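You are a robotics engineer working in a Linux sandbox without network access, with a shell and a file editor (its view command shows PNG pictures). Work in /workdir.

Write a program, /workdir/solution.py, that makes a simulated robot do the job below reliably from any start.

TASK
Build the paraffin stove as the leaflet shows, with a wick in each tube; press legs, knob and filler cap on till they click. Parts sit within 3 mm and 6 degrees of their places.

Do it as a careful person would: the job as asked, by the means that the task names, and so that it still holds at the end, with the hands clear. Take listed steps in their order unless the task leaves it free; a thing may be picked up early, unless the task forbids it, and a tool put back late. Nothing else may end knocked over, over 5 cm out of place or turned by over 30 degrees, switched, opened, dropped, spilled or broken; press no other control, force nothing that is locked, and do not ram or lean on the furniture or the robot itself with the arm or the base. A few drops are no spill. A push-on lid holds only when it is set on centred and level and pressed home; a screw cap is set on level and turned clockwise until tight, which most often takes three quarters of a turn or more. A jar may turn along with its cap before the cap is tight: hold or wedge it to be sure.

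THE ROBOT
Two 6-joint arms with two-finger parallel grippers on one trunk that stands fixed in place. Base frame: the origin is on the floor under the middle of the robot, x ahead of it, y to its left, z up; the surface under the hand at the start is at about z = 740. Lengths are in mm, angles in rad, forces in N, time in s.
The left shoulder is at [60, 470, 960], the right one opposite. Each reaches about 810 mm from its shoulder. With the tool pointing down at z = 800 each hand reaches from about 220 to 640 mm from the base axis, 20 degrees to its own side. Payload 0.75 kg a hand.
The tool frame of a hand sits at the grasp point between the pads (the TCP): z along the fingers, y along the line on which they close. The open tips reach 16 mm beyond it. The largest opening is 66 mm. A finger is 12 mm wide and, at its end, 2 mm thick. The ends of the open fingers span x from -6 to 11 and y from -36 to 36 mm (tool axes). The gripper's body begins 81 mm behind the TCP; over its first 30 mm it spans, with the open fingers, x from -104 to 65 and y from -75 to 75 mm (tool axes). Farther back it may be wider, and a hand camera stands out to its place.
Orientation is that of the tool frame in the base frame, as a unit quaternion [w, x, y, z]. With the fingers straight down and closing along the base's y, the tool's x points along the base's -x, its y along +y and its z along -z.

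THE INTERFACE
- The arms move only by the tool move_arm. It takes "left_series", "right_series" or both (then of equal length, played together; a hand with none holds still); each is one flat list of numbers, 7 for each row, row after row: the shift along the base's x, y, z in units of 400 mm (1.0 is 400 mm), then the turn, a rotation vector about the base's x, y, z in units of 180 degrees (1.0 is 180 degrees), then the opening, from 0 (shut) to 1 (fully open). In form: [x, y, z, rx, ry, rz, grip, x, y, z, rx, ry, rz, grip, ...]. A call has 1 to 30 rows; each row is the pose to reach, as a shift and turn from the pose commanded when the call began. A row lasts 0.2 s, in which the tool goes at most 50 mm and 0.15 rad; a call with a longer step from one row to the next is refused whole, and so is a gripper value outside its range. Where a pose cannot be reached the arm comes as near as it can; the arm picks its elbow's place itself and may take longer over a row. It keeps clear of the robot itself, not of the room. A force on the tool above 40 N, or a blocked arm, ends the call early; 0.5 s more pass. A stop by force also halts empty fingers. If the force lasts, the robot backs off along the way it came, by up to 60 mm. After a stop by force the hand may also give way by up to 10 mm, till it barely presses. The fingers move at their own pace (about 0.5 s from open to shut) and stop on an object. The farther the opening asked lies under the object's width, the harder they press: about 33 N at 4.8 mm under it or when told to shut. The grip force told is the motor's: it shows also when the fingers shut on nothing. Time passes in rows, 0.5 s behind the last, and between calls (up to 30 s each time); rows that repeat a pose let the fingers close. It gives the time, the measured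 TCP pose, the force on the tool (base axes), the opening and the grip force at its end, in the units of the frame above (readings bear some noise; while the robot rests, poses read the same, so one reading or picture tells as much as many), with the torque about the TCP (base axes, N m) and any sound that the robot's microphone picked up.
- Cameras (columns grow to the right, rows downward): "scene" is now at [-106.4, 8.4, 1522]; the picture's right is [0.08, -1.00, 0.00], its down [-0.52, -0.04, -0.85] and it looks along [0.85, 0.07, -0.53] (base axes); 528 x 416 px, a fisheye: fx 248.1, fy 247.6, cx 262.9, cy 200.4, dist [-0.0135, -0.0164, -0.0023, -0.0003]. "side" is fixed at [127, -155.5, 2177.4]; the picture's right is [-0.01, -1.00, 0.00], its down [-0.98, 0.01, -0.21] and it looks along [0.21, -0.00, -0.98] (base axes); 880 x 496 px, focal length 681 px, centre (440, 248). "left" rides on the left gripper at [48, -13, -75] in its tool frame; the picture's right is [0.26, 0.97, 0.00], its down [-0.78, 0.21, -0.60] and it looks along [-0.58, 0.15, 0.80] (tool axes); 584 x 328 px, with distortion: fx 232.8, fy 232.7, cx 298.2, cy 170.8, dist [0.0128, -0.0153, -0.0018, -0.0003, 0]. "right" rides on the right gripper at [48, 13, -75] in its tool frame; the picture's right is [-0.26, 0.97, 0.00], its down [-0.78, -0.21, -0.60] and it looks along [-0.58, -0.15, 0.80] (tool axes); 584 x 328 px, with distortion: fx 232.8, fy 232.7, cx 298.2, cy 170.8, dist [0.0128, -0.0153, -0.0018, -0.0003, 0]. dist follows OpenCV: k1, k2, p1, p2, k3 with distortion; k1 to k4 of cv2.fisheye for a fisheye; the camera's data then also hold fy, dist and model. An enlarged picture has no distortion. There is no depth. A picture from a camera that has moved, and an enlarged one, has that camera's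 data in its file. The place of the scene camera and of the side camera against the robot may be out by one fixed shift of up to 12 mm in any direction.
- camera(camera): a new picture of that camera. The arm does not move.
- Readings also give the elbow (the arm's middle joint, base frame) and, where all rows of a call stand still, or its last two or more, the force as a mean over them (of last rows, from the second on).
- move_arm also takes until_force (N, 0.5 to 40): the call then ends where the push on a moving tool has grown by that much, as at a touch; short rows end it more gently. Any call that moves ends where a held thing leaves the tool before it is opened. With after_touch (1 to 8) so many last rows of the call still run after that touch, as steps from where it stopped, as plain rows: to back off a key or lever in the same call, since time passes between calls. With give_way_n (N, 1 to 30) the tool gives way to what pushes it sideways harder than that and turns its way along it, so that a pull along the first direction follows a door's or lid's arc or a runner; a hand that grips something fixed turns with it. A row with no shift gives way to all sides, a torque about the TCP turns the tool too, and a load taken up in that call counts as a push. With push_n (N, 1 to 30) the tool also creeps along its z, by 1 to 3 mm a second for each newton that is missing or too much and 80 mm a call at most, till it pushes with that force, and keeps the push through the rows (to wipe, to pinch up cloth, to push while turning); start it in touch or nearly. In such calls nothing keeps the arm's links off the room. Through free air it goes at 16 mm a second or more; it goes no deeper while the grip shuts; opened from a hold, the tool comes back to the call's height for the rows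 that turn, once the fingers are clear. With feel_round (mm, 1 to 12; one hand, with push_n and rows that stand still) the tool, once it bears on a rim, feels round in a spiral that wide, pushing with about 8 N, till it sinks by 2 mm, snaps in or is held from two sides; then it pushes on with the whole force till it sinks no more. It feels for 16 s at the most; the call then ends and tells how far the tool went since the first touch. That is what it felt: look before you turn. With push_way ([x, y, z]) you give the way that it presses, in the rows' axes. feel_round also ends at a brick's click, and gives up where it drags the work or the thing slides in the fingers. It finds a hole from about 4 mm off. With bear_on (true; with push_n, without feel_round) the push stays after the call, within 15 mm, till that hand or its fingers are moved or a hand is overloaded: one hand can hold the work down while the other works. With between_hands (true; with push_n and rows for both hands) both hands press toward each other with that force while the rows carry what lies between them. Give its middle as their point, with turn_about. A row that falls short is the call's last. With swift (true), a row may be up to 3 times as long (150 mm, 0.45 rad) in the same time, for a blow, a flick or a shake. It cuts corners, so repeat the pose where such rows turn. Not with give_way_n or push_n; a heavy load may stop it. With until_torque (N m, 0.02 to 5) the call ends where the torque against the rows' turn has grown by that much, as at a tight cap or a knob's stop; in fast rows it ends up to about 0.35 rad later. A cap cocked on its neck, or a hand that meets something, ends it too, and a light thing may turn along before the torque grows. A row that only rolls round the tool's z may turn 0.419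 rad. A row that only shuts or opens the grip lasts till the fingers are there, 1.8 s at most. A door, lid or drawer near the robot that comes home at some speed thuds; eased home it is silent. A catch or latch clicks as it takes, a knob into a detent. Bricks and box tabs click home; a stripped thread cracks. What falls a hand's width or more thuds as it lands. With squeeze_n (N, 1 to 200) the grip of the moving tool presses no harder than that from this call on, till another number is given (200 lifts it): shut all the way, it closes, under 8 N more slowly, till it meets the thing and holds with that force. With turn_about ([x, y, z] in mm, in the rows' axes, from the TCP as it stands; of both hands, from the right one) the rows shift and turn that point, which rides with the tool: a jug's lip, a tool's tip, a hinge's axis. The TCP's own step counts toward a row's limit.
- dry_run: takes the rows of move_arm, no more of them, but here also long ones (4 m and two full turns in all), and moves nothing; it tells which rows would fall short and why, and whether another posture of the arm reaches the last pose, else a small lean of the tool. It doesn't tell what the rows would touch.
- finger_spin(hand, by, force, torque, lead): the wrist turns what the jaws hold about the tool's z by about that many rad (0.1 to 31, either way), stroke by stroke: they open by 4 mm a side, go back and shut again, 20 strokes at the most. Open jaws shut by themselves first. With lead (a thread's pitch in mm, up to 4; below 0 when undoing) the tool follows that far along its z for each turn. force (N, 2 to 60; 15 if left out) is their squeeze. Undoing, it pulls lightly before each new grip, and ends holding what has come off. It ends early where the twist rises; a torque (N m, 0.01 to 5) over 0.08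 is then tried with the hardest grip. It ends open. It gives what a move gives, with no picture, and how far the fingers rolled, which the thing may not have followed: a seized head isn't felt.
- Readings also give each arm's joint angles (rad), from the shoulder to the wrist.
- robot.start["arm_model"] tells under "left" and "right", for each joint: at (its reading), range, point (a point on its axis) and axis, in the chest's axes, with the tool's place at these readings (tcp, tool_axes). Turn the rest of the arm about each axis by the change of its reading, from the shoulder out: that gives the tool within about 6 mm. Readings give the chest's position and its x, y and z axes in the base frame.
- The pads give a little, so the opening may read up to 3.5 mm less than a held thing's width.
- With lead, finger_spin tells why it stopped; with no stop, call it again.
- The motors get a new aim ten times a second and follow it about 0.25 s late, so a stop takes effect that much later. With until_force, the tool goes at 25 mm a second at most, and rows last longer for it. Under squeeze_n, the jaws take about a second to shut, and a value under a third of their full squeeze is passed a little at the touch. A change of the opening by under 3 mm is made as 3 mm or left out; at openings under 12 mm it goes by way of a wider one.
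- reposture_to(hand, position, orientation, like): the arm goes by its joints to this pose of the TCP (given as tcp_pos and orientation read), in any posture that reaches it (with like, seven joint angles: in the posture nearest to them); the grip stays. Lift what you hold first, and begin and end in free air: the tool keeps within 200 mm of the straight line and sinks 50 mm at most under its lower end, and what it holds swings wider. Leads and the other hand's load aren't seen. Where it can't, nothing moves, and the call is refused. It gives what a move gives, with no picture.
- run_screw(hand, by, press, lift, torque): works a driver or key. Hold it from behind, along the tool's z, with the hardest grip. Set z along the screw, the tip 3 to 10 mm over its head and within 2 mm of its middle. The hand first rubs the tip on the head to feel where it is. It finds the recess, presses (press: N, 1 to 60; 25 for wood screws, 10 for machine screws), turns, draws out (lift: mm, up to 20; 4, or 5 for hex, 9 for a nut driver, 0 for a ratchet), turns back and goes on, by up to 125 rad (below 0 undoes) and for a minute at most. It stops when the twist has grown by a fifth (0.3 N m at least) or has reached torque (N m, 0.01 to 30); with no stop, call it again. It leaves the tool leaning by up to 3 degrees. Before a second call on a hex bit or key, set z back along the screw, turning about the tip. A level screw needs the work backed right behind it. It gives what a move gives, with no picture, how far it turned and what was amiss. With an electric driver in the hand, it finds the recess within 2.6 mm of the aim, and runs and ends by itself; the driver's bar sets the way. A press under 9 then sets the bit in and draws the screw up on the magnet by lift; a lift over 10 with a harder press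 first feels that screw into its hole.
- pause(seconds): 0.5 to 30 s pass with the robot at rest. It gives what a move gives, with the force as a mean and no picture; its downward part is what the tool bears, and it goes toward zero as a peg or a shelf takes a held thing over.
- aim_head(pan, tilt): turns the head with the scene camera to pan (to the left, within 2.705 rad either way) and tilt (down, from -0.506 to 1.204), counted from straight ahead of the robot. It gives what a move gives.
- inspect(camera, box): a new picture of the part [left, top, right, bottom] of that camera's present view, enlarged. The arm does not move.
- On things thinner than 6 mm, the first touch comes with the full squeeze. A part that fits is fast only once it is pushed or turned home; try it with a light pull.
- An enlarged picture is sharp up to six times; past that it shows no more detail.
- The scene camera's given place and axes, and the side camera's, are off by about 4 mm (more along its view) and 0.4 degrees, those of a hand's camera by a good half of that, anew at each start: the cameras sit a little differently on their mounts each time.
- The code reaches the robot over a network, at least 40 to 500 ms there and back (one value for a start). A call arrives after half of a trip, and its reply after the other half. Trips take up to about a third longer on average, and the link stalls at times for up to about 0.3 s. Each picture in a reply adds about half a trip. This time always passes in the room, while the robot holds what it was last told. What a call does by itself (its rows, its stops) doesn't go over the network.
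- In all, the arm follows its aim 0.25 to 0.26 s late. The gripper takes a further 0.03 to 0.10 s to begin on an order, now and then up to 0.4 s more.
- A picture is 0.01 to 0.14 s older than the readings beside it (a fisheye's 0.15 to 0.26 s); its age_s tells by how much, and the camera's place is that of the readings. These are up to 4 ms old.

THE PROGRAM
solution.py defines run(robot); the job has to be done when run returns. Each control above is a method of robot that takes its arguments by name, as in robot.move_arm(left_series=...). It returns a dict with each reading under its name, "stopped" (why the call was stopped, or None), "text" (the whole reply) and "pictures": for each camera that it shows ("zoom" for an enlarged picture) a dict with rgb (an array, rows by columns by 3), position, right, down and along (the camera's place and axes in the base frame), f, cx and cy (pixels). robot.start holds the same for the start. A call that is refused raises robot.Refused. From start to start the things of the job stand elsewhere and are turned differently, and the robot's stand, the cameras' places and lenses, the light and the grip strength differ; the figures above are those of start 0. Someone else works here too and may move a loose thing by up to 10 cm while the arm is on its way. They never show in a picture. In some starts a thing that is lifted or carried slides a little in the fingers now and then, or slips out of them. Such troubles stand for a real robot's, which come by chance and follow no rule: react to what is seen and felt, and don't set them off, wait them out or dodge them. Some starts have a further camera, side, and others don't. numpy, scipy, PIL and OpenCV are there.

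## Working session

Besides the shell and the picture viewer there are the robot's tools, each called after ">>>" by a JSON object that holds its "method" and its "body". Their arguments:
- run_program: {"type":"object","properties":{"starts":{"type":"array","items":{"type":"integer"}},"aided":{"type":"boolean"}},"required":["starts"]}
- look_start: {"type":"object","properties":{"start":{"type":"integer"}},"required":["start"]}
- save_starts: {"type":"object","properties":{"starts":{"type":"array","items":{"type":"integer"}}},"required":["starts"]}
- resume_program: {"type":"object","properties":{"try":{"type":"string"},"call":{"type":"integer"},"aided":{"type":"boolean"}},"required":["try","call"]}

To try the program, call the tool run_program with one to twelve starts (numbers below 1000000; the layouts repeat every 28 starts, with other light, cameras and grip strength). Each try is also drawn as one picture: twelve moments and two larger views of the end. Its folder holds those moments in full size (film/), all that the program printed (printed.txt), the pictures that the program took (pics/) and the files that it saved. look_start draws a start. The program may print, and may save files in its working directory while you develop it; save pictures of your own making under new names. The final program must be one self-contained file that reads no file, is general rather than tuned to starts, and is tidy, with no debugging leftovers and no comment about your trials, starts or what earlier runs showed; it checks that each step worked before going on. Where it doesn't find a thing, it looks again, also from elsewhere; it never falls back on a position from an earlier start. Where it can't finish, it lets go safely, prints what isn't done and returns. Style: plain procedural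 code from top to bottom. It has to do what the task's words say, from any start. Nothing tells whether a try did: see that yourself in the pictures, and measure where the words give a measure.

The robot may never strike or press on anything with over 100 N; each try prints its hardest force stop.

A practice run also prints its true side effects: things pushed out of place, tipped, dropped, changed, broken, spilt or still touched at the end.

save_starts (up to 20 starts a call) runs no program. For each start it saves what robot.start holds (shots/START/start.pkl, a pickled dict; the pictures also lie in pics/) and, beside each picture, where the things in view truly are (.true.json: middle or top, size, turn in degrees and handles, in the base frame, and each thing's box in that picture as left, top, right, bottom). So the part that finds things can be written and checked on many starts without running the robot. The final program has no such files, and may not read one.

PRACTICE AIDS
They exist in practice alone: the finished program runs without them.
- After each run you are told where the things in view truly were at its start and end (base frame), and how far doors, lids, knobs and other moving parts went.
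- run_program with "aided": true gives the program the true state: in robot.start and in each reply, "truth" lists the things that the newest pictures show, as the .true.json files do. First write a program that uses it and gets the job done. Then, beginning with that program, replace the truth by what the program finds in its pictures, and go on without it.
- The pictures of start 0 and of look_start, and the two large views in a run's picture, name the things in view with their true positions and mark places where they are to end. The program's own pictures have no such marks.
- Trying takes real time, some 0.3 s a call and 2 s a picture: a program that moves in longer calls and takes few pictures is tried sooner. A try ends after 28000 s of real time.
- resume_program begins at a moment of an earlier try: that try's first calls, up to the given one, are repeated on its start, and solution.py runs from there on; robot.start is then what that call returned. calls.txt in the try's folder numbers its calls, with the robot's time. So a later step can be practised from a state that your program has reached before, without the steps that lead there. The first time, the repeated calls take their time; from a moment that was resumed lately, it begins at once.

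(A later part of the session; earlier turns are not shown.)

>>> {"method": "run_program", "body": {"starts": [170,171,172,173,174,175,176,177,178,179,180,181]}}

```text
start 170: the program ran to its end; ended at 1206 s after 741 calls; force stops 0; side effects: none; picture: runs/038_start170/film.png
truly, at the start (base frame, mm): stove tank middle [482.0, -109.0, 819.0], turned -92.0 degrees; glass fibre wick middle [330.0, 230.0, 793.0], turned -92.0 degrees; glass fibre wick middle [329.0, 194.0, 793.0], turned -92.0 degrees; glass fibre wick middle [328.0, 158.0, 793.0], turned -92.0 degrees; glass fibre wick middle [327.0, 122.0, 793.0], turned -92.0 degrees; glass fibre wick middle [375.0, 229.0, 793.0], turned -92.0 degrees; glass fibre wick middle [374.0, 193.0, 793.0], turned -92.0 degrees; glass fibre wick middle [373.0, 157.0, 793.0], turned -92.0 degrees; glass fibre wick middle [372.0, 121.0, 793.0], turned -92.0 degrees; inner sleeve middle [411.0, -282.0, 794.0], turned -92.0 degrees; outer sleeve middle [408.0, -506.0, 794.0], turned -127.0 degrees; wind shield middle [534.0, -340.0, 798.0], turned -92.0 degrees; flame spreader middle [320.0, -305.0, 766.0], turned -92.0 degrees; pot stand middle [517.0, 145.0, 775.0], turned -92.0 degrees; stove leg middle [325.0, 70.0, 840.0], turned -92.0 degrees; stove leg middle [324.0, 30.0, 840.0], turned -92.0 degrees
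truly, at the end (base frame, mm): stove tank middle [482.0, -109.0, 819.0], turned -91.0 degrees; glass fibre wick middle [501.0, -74.0, 855.0], turned -60.0 degrees; glass fibre wick middle [470.0, -72.0, 855.0], turned -53.0 degrees; glass fibre wick middle [521.0, -95.0, 855.0], turned -106.0 degrees; glass fibre wick middle [519.0, -124.0, 855.0], turned -122.0 degrees; glass fibre wick middle [499.0, -145.0, 855.0], turned -45.0 degrees; glass fibre wick middle [469.0, -144.0, 855.0], turned -79.0 degrees; glass fibre wick middle [449.0, -123.0, 855.0], turned -67.0 degrees; glass fibre wick middle [450.0, -94.0, 855.0], turned -57.0 degrees; inner sleeve middle [485.0, -108.0, 920.0], turned -76.0 degrees; outer sleeve middle [485.0, -108.0, 923.0], turned -64.0 degrees; wind shield middle [485.0, -108.0, 924.0], turned -62.0 degrees; flame spreader middle [484.0, -107.0, 969.0], turned -105.0 degrees; pot stand middle [484.0, -108.0, 991.0], turned -91.0 degrees; stove leg middle [439.0, -184.0, 903.0], turned -125.0 degrees; stove leg middle [442.0, -32.0, 903.0], turned -96.0 degrees
the stove is built

start 171: the program ran to its end; ended at 1043 s after 740 calls; force stops 0; side effects: none; picture: runs/038_start171/film.png
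truly, at the start (base frame, mm): stove tank middle [483.0, -113.0, 819.0], turned -89.0 degrees; glass fibre wick middle [317.0, 220.0, 793.0], turned -89.0 degrees; glass fibre wick middle [318.0, 184.0, 793.0], turned -89.0 degrees; glass fibre wick middle [318.0, 148.0, 793.0], turned -89.0 degrees; glass fibre wick middle [318.0, 112.0, 793.0], turned -89.0 degrees; glass fibre wick middle [362.0, 220.0, 793.0], turned -89.0 degrees; glass fibre wick middle [363.0, 184.0, 793.0], turned -89.0 degrees; glass fibre wick middle [363.0, 148.0, 793.0], turned -89.0 degrees; glass fibre wick middle [363.0, 112.0, 793.0], turned -89.0 degrees; inner sleeve middle [418.0, -289.0, 794.0], turned -89.0 degrees; outer sleeve middle [356.0, -509.0, 795.0], turned -22.0 degrees; wind shield middle [590.0, -406.0, 798.0], turned 147.0 degrees; flame spreader middle [302.0, -332.0, 766.0], turned -35.0 degrees; pot stand middle [508.0, 142.0, 775.0], turned -89.0 degrees; stove leg middle [319.0, 60.0, 840.0], turned -89.0 degrees; stove leg middle [319.0, 20.0, 840.0], turned -89.0 degrees
truly, at the end (base frame, mm): stove tank middle [483.0, -113.0, 819.0], turned -89.0 degrees; glass fibre wick middle [471.0, -148.0, 855.0], turned -68.0 degrees; glass fibre wick middle [501.0, -149.0, 855.0], turned -127.0 degrees; glass fibre wick middle [521.0, -98.0, 855.0], turned -101.0 degrees; glass fibre wick middle [521.0, -128.0, 855.0], turned -119.0 degrees; glass fibre wick middle [500.0, -77.0, 855.0], turned -70.0 degrees; glass fibre wick middle [471.0, -77.0, 855.0], turned -65.0 degrees; glass fibre wick middle [450.0, -128.0, 855.0], turned -34.0 degrees; glass fibre wick middle [450.0, -98.0, 855.0], turned -10.0 degrees; inner sleeve middle [487.0, -113.0, 920.0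], turned -89.0 degrees; outer sleeve middle [487.0, -112.0, 923.0], turned 40.0 degrees; wind shield middle [486.0, -113.0, 924.0], turned 175.0 degrees; flame spreader middle [486.0, -112.0, 969.0], turned -36.0 degrees; pot stand middle [485.0, -112.0, 991.0], turned -89.0 degrees; stove leg middle [443.0, -190.0, 903.0], turned -119.0 degrees; stove leg middle [441.0, -37.0, 903.0], turned -92.0 degrees
trying again: the left arm could not be calibrated
the stove is built

start 172: the program ran to its end; ended at 1142 s after 698 calls; force stops 0; side effects: none; picture: runs/038_start172/film.png
truly, at the start (base frame, mm): stove tank middle [486.0, -56.0, 819.0], turned -92.0 degrees; glass fibre wick middle [333.0, 283.0, 793.0], turned -92.0 degrees; glass fibre wick middle [332.0, 247.0, 793.0], turned -92.0 degrees; glass fibre wick middle [331.0, 211.0, 793.0], turned -92.0 degrees; glass fibre wick middle [330.0, 175.0, 793.0], turned -92.0 degrees; glass fibre wick middle [378.0, 282.0, 793.0], turned -92.0 degrees; glass fibre wick middle [377.0, 246.0, 793.0], turned -92.0 degrees; glass fibre wick middle [376.0, 210.0, 793.0], turned -92.0 degrees; glass fibre wick middle [375.0, 174.0, 793.0], turned -92.0 degrees; inner sleeve middle [414.0, -229.0, 794.0], turned -92.0 degrees; outer sleeve middle [353.0, -445.0, 795.0], turned 115.0 degrees; wind shield middle [572.0, -293.0, 798.0], turned 42.0 degrees; flame spreader middle [323.0, -252.0, 766.0], turned -92.0 degrees; pot stand middle [521.0, 198.0, 775.0], turned -92.0 degrees; stove leg middle [329.0, 123.0, 840.0], turned -92.0 degrees; stove leg middle [328.0, 83.0, 840.0], turned -92.0 degrees
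truly, at the end (base frame, mm): stove tank middle [487.0, -55.0, 819.0], turned -91.0 degrees; glass fibre wick middle [525.0, -41.0, 855.0], turned -69.0 degrees; glass fibre wick middle [503.0, -91.0, 855.0], turned -65.0 degrees; glass fibre wick middle [476.0, -19.0, 855.0], turned -75.0 degrees; glass fibre wick middle [453.0, -69.0, 855.0], turned -53.0 degrees; glass fibre wick middle [525.0, -71.0, 855.0], turned -80.0 degrees; glass fibre wick middle [505.0, -20.0, 855.0], turned -82.0 degrees; glass fibre wick middle [473.0, -90.0, 855.0], turned -57.0 degrees; glass fibre wick middle [454.0, -40.0, 855.0], turned -44.0 degrees; inner sleeve middle [489.0, -54.0, 920.0], turned -92.0 degrees; outer sleeve middle [489.0, -55.0, 923.0], turned -154.0 degrees; wind shield middle [491.0, -55.0, 924.0], turned 74.0 degrees; flame spreader middle [490.0, -54.0, 969.0], turned -122.0 degrees; pot stand middle [489.0, -57.0, 991.0], turned -92.0 degrees; stove leg middle [448.0, 22.0, 903.0], turned -61.0 degrees; stove leg middle [444.0, -131.0, 903.0], turned -118.0 degrees
the stove is built

start 173: the program ran to its end; ended at 1205 s after 765 calls; force stops 0; side effects: none; picture: runs/038_start173/film.png
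truly, at the start (base frame, mm): stove tank middle [484.0, 55.0, 819.0], turned -91.0 degrees; glass fibre wick middle [325.0, 392.0, 793.0], turned -91.0 degrees; glass fibre wick middle [325.0, 356.0, 793.0], turned -91.0 degrees; glass fibre wick middle [325.0, 320.0, 793.0], turned -91.0 degrees; glass fibre wick middle [324.0, 284.0, 793.0], turned -91.0 degrees; glass fibre wick middle [370.0, 391.0, 793.0], turned -91.0 degrees; glass fibre wick middle [370.0, 355.0, 793.0], turned -91.0 degrees; glass fibre wick middle [370.0, 319.0, 793.0], turned -91.0 degrees; glass fibre wick middle [369.0, 283.0, 793.0], turned -91.0 degrees; inner sleeve middle [416.0, -119.0, 794.0], turned -91.0 degrees; outer sleeve middle [424.0, -220.0, 797.0], turned -179.0 degrees; wind shield middle [577.0, -215.0, 798.0], turned 171.0 degrees; flame spreader middle [325.0, -143.0, 766.0], turned -91.0 degrees; pot stand middle [515.0, 310.0, 775.0], turned -91.0 degrees; stove leg middle [324.0, 232.0, 840.0], turned -91.0 degrees; stove leg middle [324.0, 192.0, 840.0], turned -91.0 degrees
truly, at the end (base frame, mm): stove tank middle [485.0, 57.0, 819.0], turned -90.0 degrees; glass fibre wick middle [523.0, 42.0, 855.0], turned -117.0 degrees; glass fibre wick middle [503.0, 91.0, 855.0], turned -101.0 degrees; glass fibre wick middle [473.0, 93.0, 855.0], turned -90.0 degrees; glass fibre wick middle [452.0, 42.0, 855.0], turned -96.0 degrees; glass fibre wick middle [524.0, 72.0, 855.0], turned -101.0 degrees; glass fibre wick middle [502.0, 21.0, 855.0], turned -79.0 degrees; glass fibre wick middle [473.0, 20.0, 855.0], turned -95.0 degrees; glass fibre wick middle [453.0, 71.0, 855.0], turned -51.0 degrees; inner sleeve middle [489.0, 56.0, 920.0], turned -76.0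 degrees; outer sleeve middle [489.0, 57.0, 923.0], turned 137.0 degrees; wind shield middle [488.0, 58.0, 924.0], turned 149.0 degrees; flame spreader middle [489.0, 57.0, 969.0], turned -75.0 degrees; pot stand middle [487.0, 57.0, 991.0], turned -90.0 degrees; stove leg middle [576.0, 56.0, 903.0], turned -101.0 degrees; stove leg middle [444.0, 133.0, 903.0], turned -73.0 degrees
trying again: the outer sleeve does not go home
the stove is built

start 174: the program ran to its end; ended at 966 s after 714 calls; force stops 0; side effects: none; picture: runs/038_start174/film.png
truly, at the start (base frame, mm): stove tank middle [490.0, -55.0, 819.0], turned -91.0 degrees; glass fibre wick middle [333.0, 283.0, 793.0], turned -91.0 degrees; glass fibre wick middle [333.0, 247.0, 793.0], turned -91.0 degrees; glass fibre wick middle [332.0, 211.0, 793.0], turned -91.0 degrees; glass fibre wick middle [331.0, 175.0, 793.0], turned -91.0 degrees; glass fibre wick middle [378.0, 282.0, 793.0], turned -91.0 degrees; glass fibre wick middle [378.0, 246.0, 793.0], turned -91.0 degrees; glass fibre wick middle [377.0, 210.0, 793.0], turned -91.0 degrees; glass fibre wick middle [376.0, 174.0, 793.0], turned -91.0 degrees; inner sleeve middle [420.0, -228.0, 794.0], turned -91.0 degrees; outer sleeve middle [342.0, -421.0, 797.0], turned 175.0 degrees; wind shield middle [577.0, -355.0, 798.0], turned 173.0 degrees; flame spreader middle [329.0, -252.0, 766.0], turned -91.0 degrees; pot stand middle [522.0, 200.0, 775.0], turned -91.0 degrees; stove leg middle [331.0, 123.0, 840.0], turned -91.0 degrees; stove leg middle [330.0, 83.0, 840.0], turned -91.0 degrees
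truly, at the end (base frame, mm): stove tank middle [489.0, -54.0, 819.0], turned -91.0 degrees; glass fibre wick middle [529.0, -40.0, 855.0], turned -75.0 degrees; glass fibre wick middle [508.0, -19.0, 855.0], turned -67.0 degrees; glass fibre wick middle [478.0, -18.0, 855.0], turned -75.0 degrees; glass fibre wick middle [457.0, -40.0, 855.0], turned -116.0 degrees; glass fibre wick middle [528.0, -69.0, 855.0], turned -68.0 degrees; glass fibre wick middle [507.0, -90.0, 855.0], turned -71.0 degrees; glass fibre wick middle [477.0, -90.0, 855.0], turned -57.0 degrees; glass fibre wick middle [456.0, -69.0, 855.0], turned -68.0 degrees; inner sleeve middle [492.0, -54.0, 920.0], turned -60.0 degrees; outer sleeve middle [492.0, -53.0, 923.0], turned -120.0 degrees; wind shield middle [492.0, -54.0, 924.0], turned -140.0 degrees; flame spreader middle [491.0, -54.0, 969.0], turned -31.0 degrees; pot stand middle [492.0, -55.0, 991.0], turned 149.0 degrees; stove leg middle [450.0, 23.0, 903.0], turned -71.0 degrees; stove leg middle [447.0, -130.0, 903.0], turned -119.0 degrees
trying again: the pot stand lies otherwise than it seemed
the stove is built

start 175: the program ran to its end; ended at 1007 s after 706 calls; force stops 0; side effects: none; picture: runs/038_start175/film.png
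truly, at the start (base frame, mm): stove tank middle [480.0, -70.0, 819.0], turned -90.0 degrees; glass fibre wick middle [318.0, 265.0, 793.0], turned -90.0 degrees; glass fibre wick middle [318.0, 229.0, 793.0], turned -90.0 degrees; glass fibre wick middle [318.0, 193.0, 793.0], turned -90.0 degrees; glass fibre wick middle [318.0, 157.0, 793.0], turned -90.0 degrees; glass fibre wick middle [363.0, 265.0, 793.0], turned -90.0 degrees; glass fibre wick middle [363.0, 229.0, 793.0], turned -90.0 degrees; glass fibre wick middle [363.0, 193.0, 793.0], turned -90.0 degrees; glass fibre wick middle [363.0, 157.0, 793.0], turned -90.0 degrees; inner sleeve middle [410.0, -290.0, 794.0], turned 134.0 degrees; outer sleeve middle [386.0, -477.0, 793.0], turned -38.0 degrees; wind shield middle [568.0, -338.0, 798.0], turned 155.0 degrees; flame spreader middle [323.0, -270.0, 766.0], turned -90.0 degrees; pot stand middle [508.0, 185.0, 775.0], turned -90.0 degrees; stove leg middle [318.0, 105.0, 840.0], turned -90.0 degrees; stove leg middle [318.0, 65.0, 840.0], turned -90.0 degrees
truly, at the end (base frame, mm): stove tank middle [480.0, -70.0, 819.0], turned -90.0 degrees; glass fibre wick middle [519.0, -55.0, 855.0], turned -73.0 degrees; glass fibre wick middle [498.0, -35.0, 855.0], turned -63.0 degrees; glass fibre wick middle [468.0, -34.0, 855.0], turned -37.0 degrees; glass fibre wick middle [447.0, -56.0, 855.0], turned -124.0 degrees; glass fibre wick middle [519.0, -84.0, 855.0], turned -76.0 degrees; glass fibre wick middle [498.0, -105.0, 855.0], turned -49.0 degrees; glass fibre wick middle [469.0, -105.0, 855.0], turned -66.0 degrees; glass fibre wick middle [448.0, -86.0, 855.0], turned -54.0 degrees; inner sleeve middle [483.0, -69.0, 920.0], turned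 161.0 degrees; outer sleeve middle [484.0, -69.0, 923.0], turned 43.0 degrees; wind shield middle [484.0, -70.0, 924.0], turned -174.0 degrees; flame spreader middle [483.0, -69.0, 969.0], turned -104.0 degrees; pot stand middle [483.0, -71.0, 991.0], turned 150.0 degrees; stove leg middle [439.0, 6.0, 903.0], turned -70.0 degrees; stove leg middle [440.0, -146.0, 903.0], turned -114.0 degrees
the stove is built

start 176: the program ran to its end; ended at 1128 s after 695 calls; force stops 0; side effects: none; picture: runs/038_start176/film.png
truly, at the start (base frame, mm): stove tank middle [490.0, 28.0, 819.0], turned -91.0 degrees; glass fibre wick middle [334.0, 366.0, 793.0], turned -91.0 degrees; glass fibre wick middle [333.0, 330.0, 793.0], turned -91.0 degrees; glass fibre wick middle [333.0, 294.0, 793.0], turned -91.0 degrees; glass fibre wick middle [332.0, 258.0, 793.0], turned -91.0 degrees; glass fibre wick middle [379.0, 365.0, 793.0], turned -91.0 degrees; glass fibre wick middle [378.0, 329.0, 793.0], turned -91.0 degrees; glass fibre wick middle [378.0, 293.0, 793.0], turned -91.0 degrees; glass fibre wick middle [377.0, 257.0, 793.0], turned -91.0 degrees; inner sleeve middle [424.0, -168.0, 794.0], turned 10.0 degrees; outer sleeve middle [367.0, -330.0, 797.0], turned 113.0 degrees; wind shield middle [594.0, -206.0, 798.0], turned -6.0 degrees; flame spreader middle [329.0, -169.0, 766.0], turned -91.0 degrees; pot stand middle [523.0, 282.0, 775.0], turned -91.0 degrees; stove leg middle [331.0, 206.0, 840.0], turned -91.0 degrees; stove leg middle [330.0, 166.0, 840.0], turned -91.0 degrees
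truly, at the end (base frame, mm): stove tank middle [490.0, 28.0, 819.0], turned -91.0 degrees; glass fibre wick middle [528.0, 13.0, 855.0], turned -128.0 degrees; glass fibre wick middle [509.0, 64.0, 855.0], turned -90.0 degrees; glass fibre wick middle [479.0, 65.0, 855.0], turned -90.0 degrees; glass fibre wick middle [457.0, 14.0, 855.0], turned -106.0 degrees; glass fibre wick middle [528.0, 43.0, 855.0], turned -89.0 degrees; glass fibre wick middle [508.0, -8.0, 855.0], turned -73.0 degrees; glass fibre wick middle [478.0, -7.0, 855.0], turned -88.0 degrees; glass fibre wick middle [457.0, 44.0, 855.0], turned -34.0 degrees; inner sleeve middle [494.0, 29.0, 920.0], turned -23.0 degrees; outer sleeve middle [493.0, 29.0, 923.0], turned 95.0 degrees; wind shield middle [493.0, 29.0, 924.0], turned -10.0 degrees; flame spreader middle [494.0, 30.0, 969.0], turned -136.0 degrees; pot stand middle [492.0, 28.0, 991.0], turned -91.0 degrees; stove leg middle [581.0, 27.0, 903.0], turned -50.0 degrees; stove leg middle [451.0, 105.0, 903.0], turned -75.0 degrees
the stove is built

start 177: the program ran to its end; ended at 1409 s after 876 calls; force stops 0; side effects: st top is still touched; picture: runs/038_start177/film.png
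truly, at the start (base frame, mm): stove tank middle [488.0, -34.0, 819.0], turned -91.0 degrees; glass fibre wick middle [329.0, 303.0, 793.0], turned -91.0 degrees; glass fibre wick middle [329.0, 267.0, 793.0], turned -91.0 degrees; glass fibre wick middle [328.0, 231.0, 793.0], turned -91.0 degrees; glass fibre wick middle [328.0, 195.0, 793.0], turned -91.0 degrees; glass fibre wick middle [374.0, 303.0, 793.0], turned -91.0 degrees; glass fibre wick middle [374.0, 267.0, 793.0], turned -91.0 degrees; glass fibre wick middle [373.0, 231.0, 793.0], turned -91.0 degrees; glass fibre wick middle [373.0, 195.0, 793.0], turned -91.0 degrees; inner sleeve middle [414.0, -245.0, 794.0], turned -27.0 degrees; outer sleeve middle [366.0, -355.0, 797.0], turned -170.0 degrees; wind shield middle [573.0, -357.0, 798.0], turned 109.0 degrees; flame spreader middle [329.0, -232.0, 766.0], turned -91.0 degrees; pot stand middle [518.0, 221.0, 775.0], turned -91.0 degrees; stove leg middle [328.0, 143.0, 840.0], turned -91.0 degrees; stove leg middle [327.0, 103.0, 840.0], turned -91.0 degrees
truly, at the end (base frame, mm): stove tank middle [488.0, -33.0, 819.0], turned -90.0 degrees; glass fibre wick middle [526.0, -19.0, 855.0], turned -77.0 degrees; glass fibre wick middle [506.0, 2.0, 855.0], turned -81.0 degrees; glass fibre wick middle [476.0, 3.0, 855.0], turned -74.0 degrees; glass fibre wick middle [456.0, -19.0, 855.0], turned -115.0 degrees; glass fibre wick middle [527.0, -48.0, 855.0], turned -71.0 degrees; glass fibre wick middle [505.0, -69.0, 855.0], turned -55.0 degrees; glass fibre wick middle [475.0, -68.0, 855.0], turned -49.0 degrees; glass fibre wick middle [455.0, -48.0, 855.0], turned -51.0 degrees; inner sleeve middle [492.0, -33.0, 920.0], turned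 2.0 degrees; outer sleeve middle [492.0, -32.0, 923.0], turned -157.0 degrees; wind shield middle [491.0, -33.0, 924.0], turned 132.0 degrees; flame spreader middle [491.0, -33.0, 969.0], turned -46.0 degrees; pot stand middle [332.0, 74.0, 1062.0], turned -47.0 degrees; stove leg middle [448.0, 43.0, 903.0], turned -75.0 degrees; stove leg middle [446.0, -109.0, 903.0], turned -117.0 degrees
trying again: the pot stand has slipped out of the fingers
trying again: the pot stand is no longer where it was
trying again: the pot stand is no longer where it was
trying again: the pot stand lies otherwise than it seemed
trying again: the pot stand cannot be made out in the other hand
trying again: the pot stand lies otherwise than it seemed
trying again: the pot stand cannot be made out in the other hand
trying again: the pot stand cannot be made out in the other hand
trying again: the pot stand cannot be made out in the other hand
trying again: the pot stand cannot be made out in the other hand
trying again: the pot stand cannot be made out in the other hand
trying again: the pot stand cannot be made out in the other hand
stopped: the pot stand could not be fitted; not fitted: pot stand
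while clearing away: there is no place for the pot stand

start 178: the program ran to its end; ended at 1137 s after 696 calls; force stops 0; side effects: none; picture: runs/038_start178/film.png
truly, at the start (base frame, mm): stove tank middle [492.0, -64.0, 819.0], turned -91.0 degrees; glass fibre wick middle [333.0, 273.0, 793.0], turned -91.0 degrees; glass fibre wick middle [333.0, 237.0, 793.0], turned -91.0 degrees; glass fibre wick middle [333.0, 201.0, 793.0], turned -91.0 degrees; glass fibre wick middle [332.0, 165.0, 793.0], turned -91.0 degrees; glass fibre wick middle [378.0, 272.0, 793.0], turned -91.0 degrees; glass fibre wick middle [378.0, 236.0, 793.0], turned -91.0 degrees; glass fibre wick middle [378.0, 200.0, 793.0], turned -91.0 degrees; glass fibre wick middle [377.0, 164.0, 793.0], turned -91.0 degrees; inner sleeve middle [404.0, -253.0, 794.0], turned -124.0 degrees; outer sleeve middle [319.0, -385.0, 797.0], turned 37.0 degrees; wind shield middle [571.0, -361.0, 798.0], turned 10.0 degrees; flame spreader middle [298.0, -204.0, 766.0], turned 7.0 degrees; pot stand middle [523.0, 191.0, 775.0], turned -91.0 degrees; stove leg middle [332.0, 113.0, 840.0], turned -91.0 degrees; stove leg middle [332.0, 73.0, 840.0], turned -91.0 degrees
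truly, at the end (base frame, mm): stove tank middle [493.0, -63.0, 819.0], turned -90.0 degrees; glass fibre wick middle [531.0, -49.0, 855.0], turned -63.0 degrees; glass fibre wick middle [510.0, -27.0, 855.0], turned -82.0 degrees; glass fibre wick middle [481.0, -28.0, 855.0], turned -73.0 degrees; glass fibre wick middle [460.0, -48.0, 855.0], turned -121.0 degrees; glass fibre wick middle [531.0, -78.0, 855.0], turned -69.0 degrees; glass fibre wick middle [511.0, -99.0, 855.0], turned -63.0 degrees; glass fibre wick middle [481.0, -99.0, 855.0], turned -65.0 degrees; glass fibre wick middle [460.0, -78.0, 855.0], turned -58.0 degrees; inner sleeve middle [495.0, -63.0, 920.0], turned -139.0 degrees; outer sleeve middle [496.0, -63.0, 923.0], turned 47.0 degrees; wind shield middle [495.0, -63.0, 924.0], turned 20.0 degrees; flame spreader middle [495.0, -62.0, 969.0], turned -40.0 degrees; pot stand middle [495.0, -64.0, 991.0], turned -91.0 degrees; stove leg middle [452.0, 13.0, 903.0], turned -75.0 degrees; stove leg middle [451.0, -139.0, 903.0], turned -106.0 degrees
the stove is built

start 179: the program ran to its end; ended at 955 s after 702 calls; force stops 0; side effects: none; picture: runs/038_start179/film.png
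truly, at the start (base frame, mm): stove tank middle [480.0, -20.0, 819.0], turned -90.0 degrees; glass fibre wick middle [318.0, 315.0, 793.0], turned -90.0 degrees; glass fibre wick middle [318.0, 279.0, 793.0], turned -90.0 degrees; glass fibre wick middle [318.0, 243.0, 793.0], turned -90.0 degrees; glass fibre wick middle [318.0, 207.0, 793.0], turned -90.0 degrees; glass fibre wick middle [363.0, 315.0, 793.0], turned -90.0 degrees; glass fibre wick middle [363.0, 279.0, 793.0], turned -90.0 degrees; glass fibre wick middle [363.0, 243.0, 793.0], turned -90.0 degrees; glass fibre wick middle [363.0, 207.0, 793.0], turned -90.0 degrees; inner sleeve middle [413.0, -195.0, 794.0], turned -90.0 degrees; outer sleeve middle [323.0, -374.0, 797.0], turned -140.0 degrees; wind shield middle [582.0, -323.0, 798.0], turned -105.0 degrees; flame spreader middle [310.0, -219.0, 766.0], turned -168.0 degrees; pot stand middle [508.0, 235.0, 775.0], turned -90.0 degrees; stove leg middle [318.0, 155.0, 840.0], turned -90.0 degrees; stove leg middle [318.0, 115.0, 840.0], turned -90.0 degrees
truly, at the end (base frame, mm): stove tank middle [480.0, -19.0, 819.0], turned -90.0 degrees; glass fibre wick middle [518.0, -4.0, 855.0], turned -86.0 degrees; glass fibre wick middle [497.0, 17.0, 855.0], turned -92.0 degrees; glass fibre wick middle [468.0, 17.0, 855.0], turned -80.0 degrees; glass fibre wick middle [447.0, -4.0, 855.0], turned -102.0 degrees; glass fibre wick middle [518.0, -34.0, 855.0], turned -54.0 degrees; glass fibre wick middle [498.0, -55.0, 855.0], turned -66.0 degrees; glass fibre wick middle [468.0, -55.0, 855.0], turned -80.0 degrees; glass fibre wick middle [447.0, -34.0, 855.0], turned -45.0 degrees; inner sleeve middle [484.0, -19.0, 920.0], turned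 -60.0 degrees; outer sleeve middle [483.0, -18.0, 923.0], turned -130.0 degrees; wind shield middle [483.0, -19.0, 924.0], turned -69.0 degrees; flame spreader middle [484.0, -20.0, 969.0], turned 148.0 degrees; pot stand middle [482.0, -19.0, 991.0], turned 150.0 degrees; stove leg middle [439.0, 57.0, 903.0], turned -64.0 degrees; stove leg middle [439.0, -96.0, 903.0], turned -116.0 degrees
the stove is built

start 180: the program ran to its end; ended at 1018 s after 731 calls; force stops 0; side effects: none; picture: runs/038_start180/film.png
truly, at the start (base frame, mm): stove tank middle [485.0, -63.0, 819.0], turned -89.0 degrees; glass fibre wick middle [314.0, 267.0, 793.0], turned -89.0 degrees; glass fibre wick middle [315.0, 231.0, 793.0], turned -89.0 degrees; glass fibre wick middle [316.0, 195.0, 793.0], turned -89.0 degrees; glass fibre wick middle [317.0, 159.0, 793.0], turned -89.0 degrees; glass fibre wick middle [359.0, 269.0, 793.0], turned -89.0 degrees; glass fibre wick middle [360.0, 233.0, 793.0], turned -89.0 degrees; glass fibre wick middle [361.0, 197.0, 793.0], turned -89.0 degrees; glass fibre wick middle [362.0, 161.0, 793.0], turned -89.0 degrees; inner sleeve middle [422.0, -240.0, 794.0], turned -89.0 degrees; outer sleeve middle [440.0, -398.0, 797.0], turned 117.0 degrees; wind shield middle [637.0, -292.0, 797.0], turned 82.0 degrees; flame spreader middle [289.0, -279.0, 766.0], turned -64.0 degrees; pot stand middle [506.0, 192.0, 775.0], turned -89.0 degrees; stove leg middle [318.0, 107.0, 840.0], turned -89.0 degrees; stove leg middle [319.0, 67.0, 840.0], turned -89.0 degrees
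truly, at the end (base frame, mm): stove tank middle [485.0, -64.0, 819.0], turned -88.0 degrees; glass fibre wick middle [522.0, -48.0, 855.0], turned -20.0 degrees; glass fibre wick middle [501.0, -27.0, 855.0], turned -64.0 degrees; glass fibre wick middle [472.0, -29.0, 855.0], turned -72.0 degrees; glass fibre wick middle [451.0, -49.0, 855.0], turned -34.0 degrees; glass fibre wick middle [524.0, -77.0, 855.0], turned -66.0 degrees; glass fibre wick middle [504.0, -99.0, 855.0], turned -71.0 degrees; glass fibre wick middle [474.0, -99.0, 855.0], turned -57.0 degrees; glass fibre wick middle [452.0, -79.0, 855.0], turned -55.0 degrees; inner sleeve middle [488.0, -63.0, 920.0], turned -55.0 degrees; outer sleeve middle [489.0, -64.0, 923.0], turned 180.0 degrees; wind shield middle [487.0, -63.0, 924.0], turned 113.0 degrees; flame spreader middle [487.0, -63.0, 969.0], turned -94.0 degrees; pot stand middle [486.0, -64.0, 991.0], turned -88.0 degrees; stove leg middle [446.0, -141.0, 903.0], turned -138.0 degrees; stove leg middle [441.0, 11.0, 903.0], turned -73.0 degrees
trying again: the leg has slipped out of the fingers
trying again: the leg has slipped out of the fingers
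trying again: the pot stand lies otherwise than it seemed
the stove is built

start 181: the program ran to its end; ended at 988 s after 712 calls; force stops 0; side effects: none; picture: runs/038_start181/film.png
truly, at the start (base frame, mm): stove tank middle [534.0, -22.0, 819.0], turned -91.0 degrees; glass fibre wick middle [379.0, 317.0, 793.0], turned -91.0 degrees; glass fibre wick middle [378.0, 281.0, 793.0], turned -91.0 degrees; glass fibre wick middle [377.0, 245.0, 793.0], turned -91.0 degrees; glass fibre wick middle [376.0, 209.0, 793.0], turned -91.0 degrees; glass fibre wick middle [424.0, 316.0, 793.0], turned -91.0 degrees; glass fibre wick middle [423.0, 280.0, 793.0], turned -91.0 degrees; glass fibre wick middle [422.0, 244.0, 793.0], turned -91.0 degrees; glass fibre wick middle [421.0, 208.0, 793.0], turned -91.0 degrees; inner sleeve middle [463.0, -195.0, 794.0], turned -91.0 degrees; outer sleeve middle [457.0, -339.0, 797.0], turned 102.0 degrees; wind shield middle [685.0, -283.0, 796.0], turned -28.0 degrees; flame spreader middle [373.0, -218.0, 766.0], turned -91.0 degrees; pot stand middle [567.0, 233.0, 775.0], turned -91.0 degrees; stove leg middle [375.0, 157.0, 840.0], turned -91.0 degrees; stove leg middle [375.0, 117.0, 840.0], turned -91.0 degrees
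truly, at the end (base frame, mm): stove tank middle [534.0, -21.0, 819.0], turned -91.0 degrees; glass fibre wick middle [573.0, -37.0, 855.0], turned -77.0 degrees; glass fibre wick middle [552.0, 15.0, 855.0], turned -34.0 degrees; glass fibre wick middle [522.0, 15.0, 855.0], turned -77.0 degrees; glass fibre wick middle [501.0, -35.0, 855.0], turned -123.0 degrees; glass fibre wick middle [573.0, -7.0, 855.0], turned -76.0 degrees; glass fibre wick middle [551.0, -56.0, 855.0], turned -62.0 degrees; glass fibre wick middle [522.0, -57.0, 855.0], turned -55.0 degrees; glass fibre wick middle [501.0, -6.0, 855.0], turned -44.0 degrees; inner sleeve middle [538.0, -20.0, 920.0], turned -46.0 degrees; outer sleeve middle [537.0, -21.0, 923.0], turned 83.0 degrees; wind shield middle [537.0, -20.0, 924.0], turned -2.0 degrees; flame spreader middle [539.0, -20.0, 969.0], turned -120.0 degrees; pot stand middle [537.0, -21.0, 991.0], turned -91.0 degrees; stove leg middle [495.0, 56.0, 903.0], turned -75.0 degrees; stove leg middle [492.0, -97.0, 903.0], turned -105.0 degrees
trying again: the leg has slipped out of the fingers
the stove is built
```

```bash
cd /workdir; ls runs/038_start177/film | tail -4; ls runs/038_start177/pics | grep png | tail -62 | cut -c1-3 | tr '\n' ' '; python3 - <<'E'
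from PIL import Image, ImageDraw
import glob
M=Image.new('RGB',(4*420,3*300))
for i,n in enumerate(range(170,182)):
    f=sorted(glob.glob(f'runs/038_start{n}/pics/*_zoom.png'))[-1]
    im=Image.open(f).convert('RGB'); im.thumbnail((420,300)); ImageDraw.Draw(im).text((4,4),str(n),fill=(255,255,0)); M.paste(im,((i%4)*420,(i//4)*300))
M.save('/tmp/ends.png')
E
```

```text
08_836s.png
09_981s.png
10_1212s.png
11_1409s.png
739 742 747 751 752 753 754 755 756 761 767 771 779 780 781 782 783 784 788 791 795 797 802 806 807 813 815 817 823 824 830 832 839 840 846 848 853 854 859 861 863 869 870 875 877 883 884 889 891 894 900 901 906 908 914 915 919 921 923 928 929 933 
```

View /workdir/runs/038_start177/film.png

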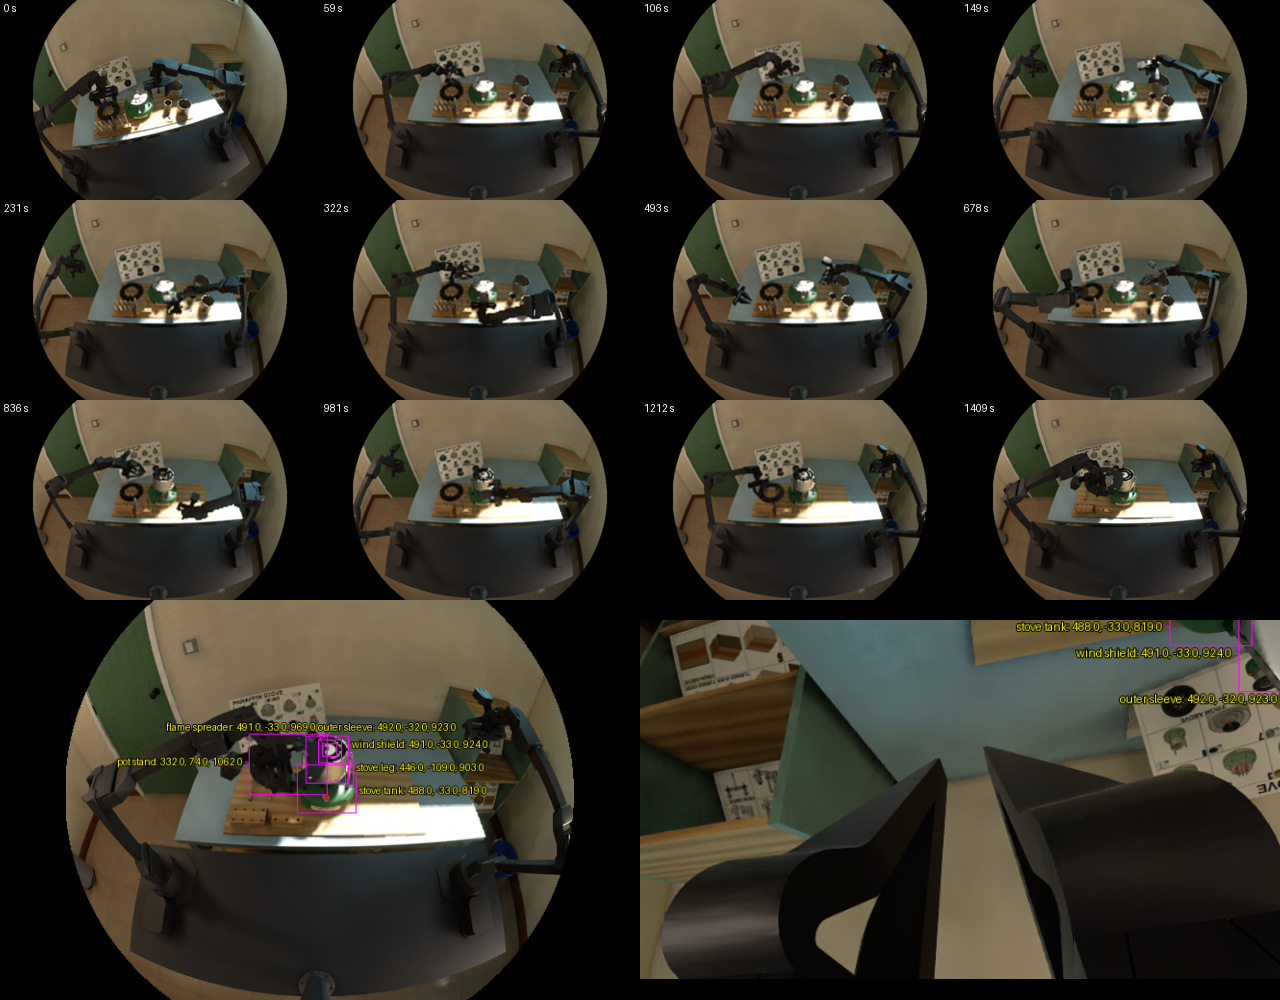

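View /tmp/ends.png

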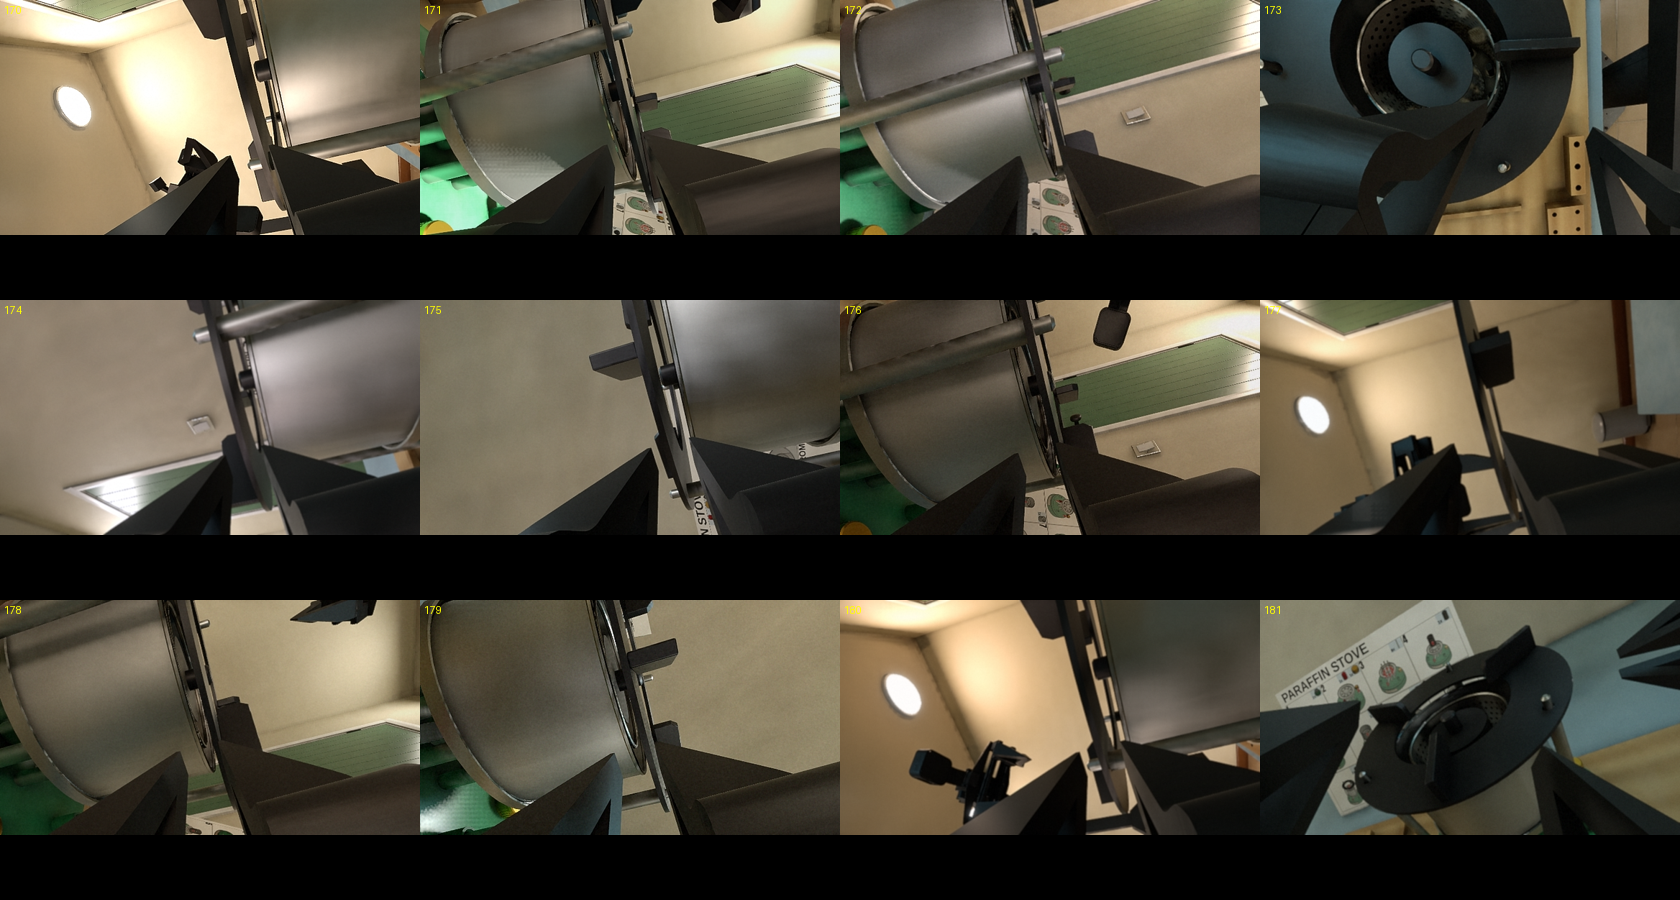

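```bash
cd /workdir && cmp solution.py sol_clean_038.py && echo same && wc -l solution.py && grep -nE "DBG|say\(|open\(|imwrite|pickle|truth|\.save\(" solution.py; awk 'length>120' solution.py | wc -l; python3 unused.py; ls runs | tail -14; grep -n "#" solution.py | head -60
```

```text
same
2236 solution.py
0
unused global run
unused field None
037_start140
037_start152
038_start170
038_start171
038_start172
038_start173
038_start174
038_start175
038_start176
038_start177
038_start178
038_start179
038_start180
038_start181
31:# ---------------------------------------------------------------- poses
92:# ---------------------------------------------------------------- arm kinematics
155:# ---------------------------------------------------------------- shapes
345:# ---------------------------------------------------------------- pictures
610:# ---------------------------------------------------------------- moving
955:# ---------------------------------------------------------------- calibration
1045:# ---------------------------------------------------------------- finding things
1384:# ---------------------------------------------------------------- planning grips
1643:# ---------------------------------------------------------------- picking up
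1787:# ---------------------------------------------------------------- watching a part go in
2071:# ---------------------------------------------------------------- the job
```

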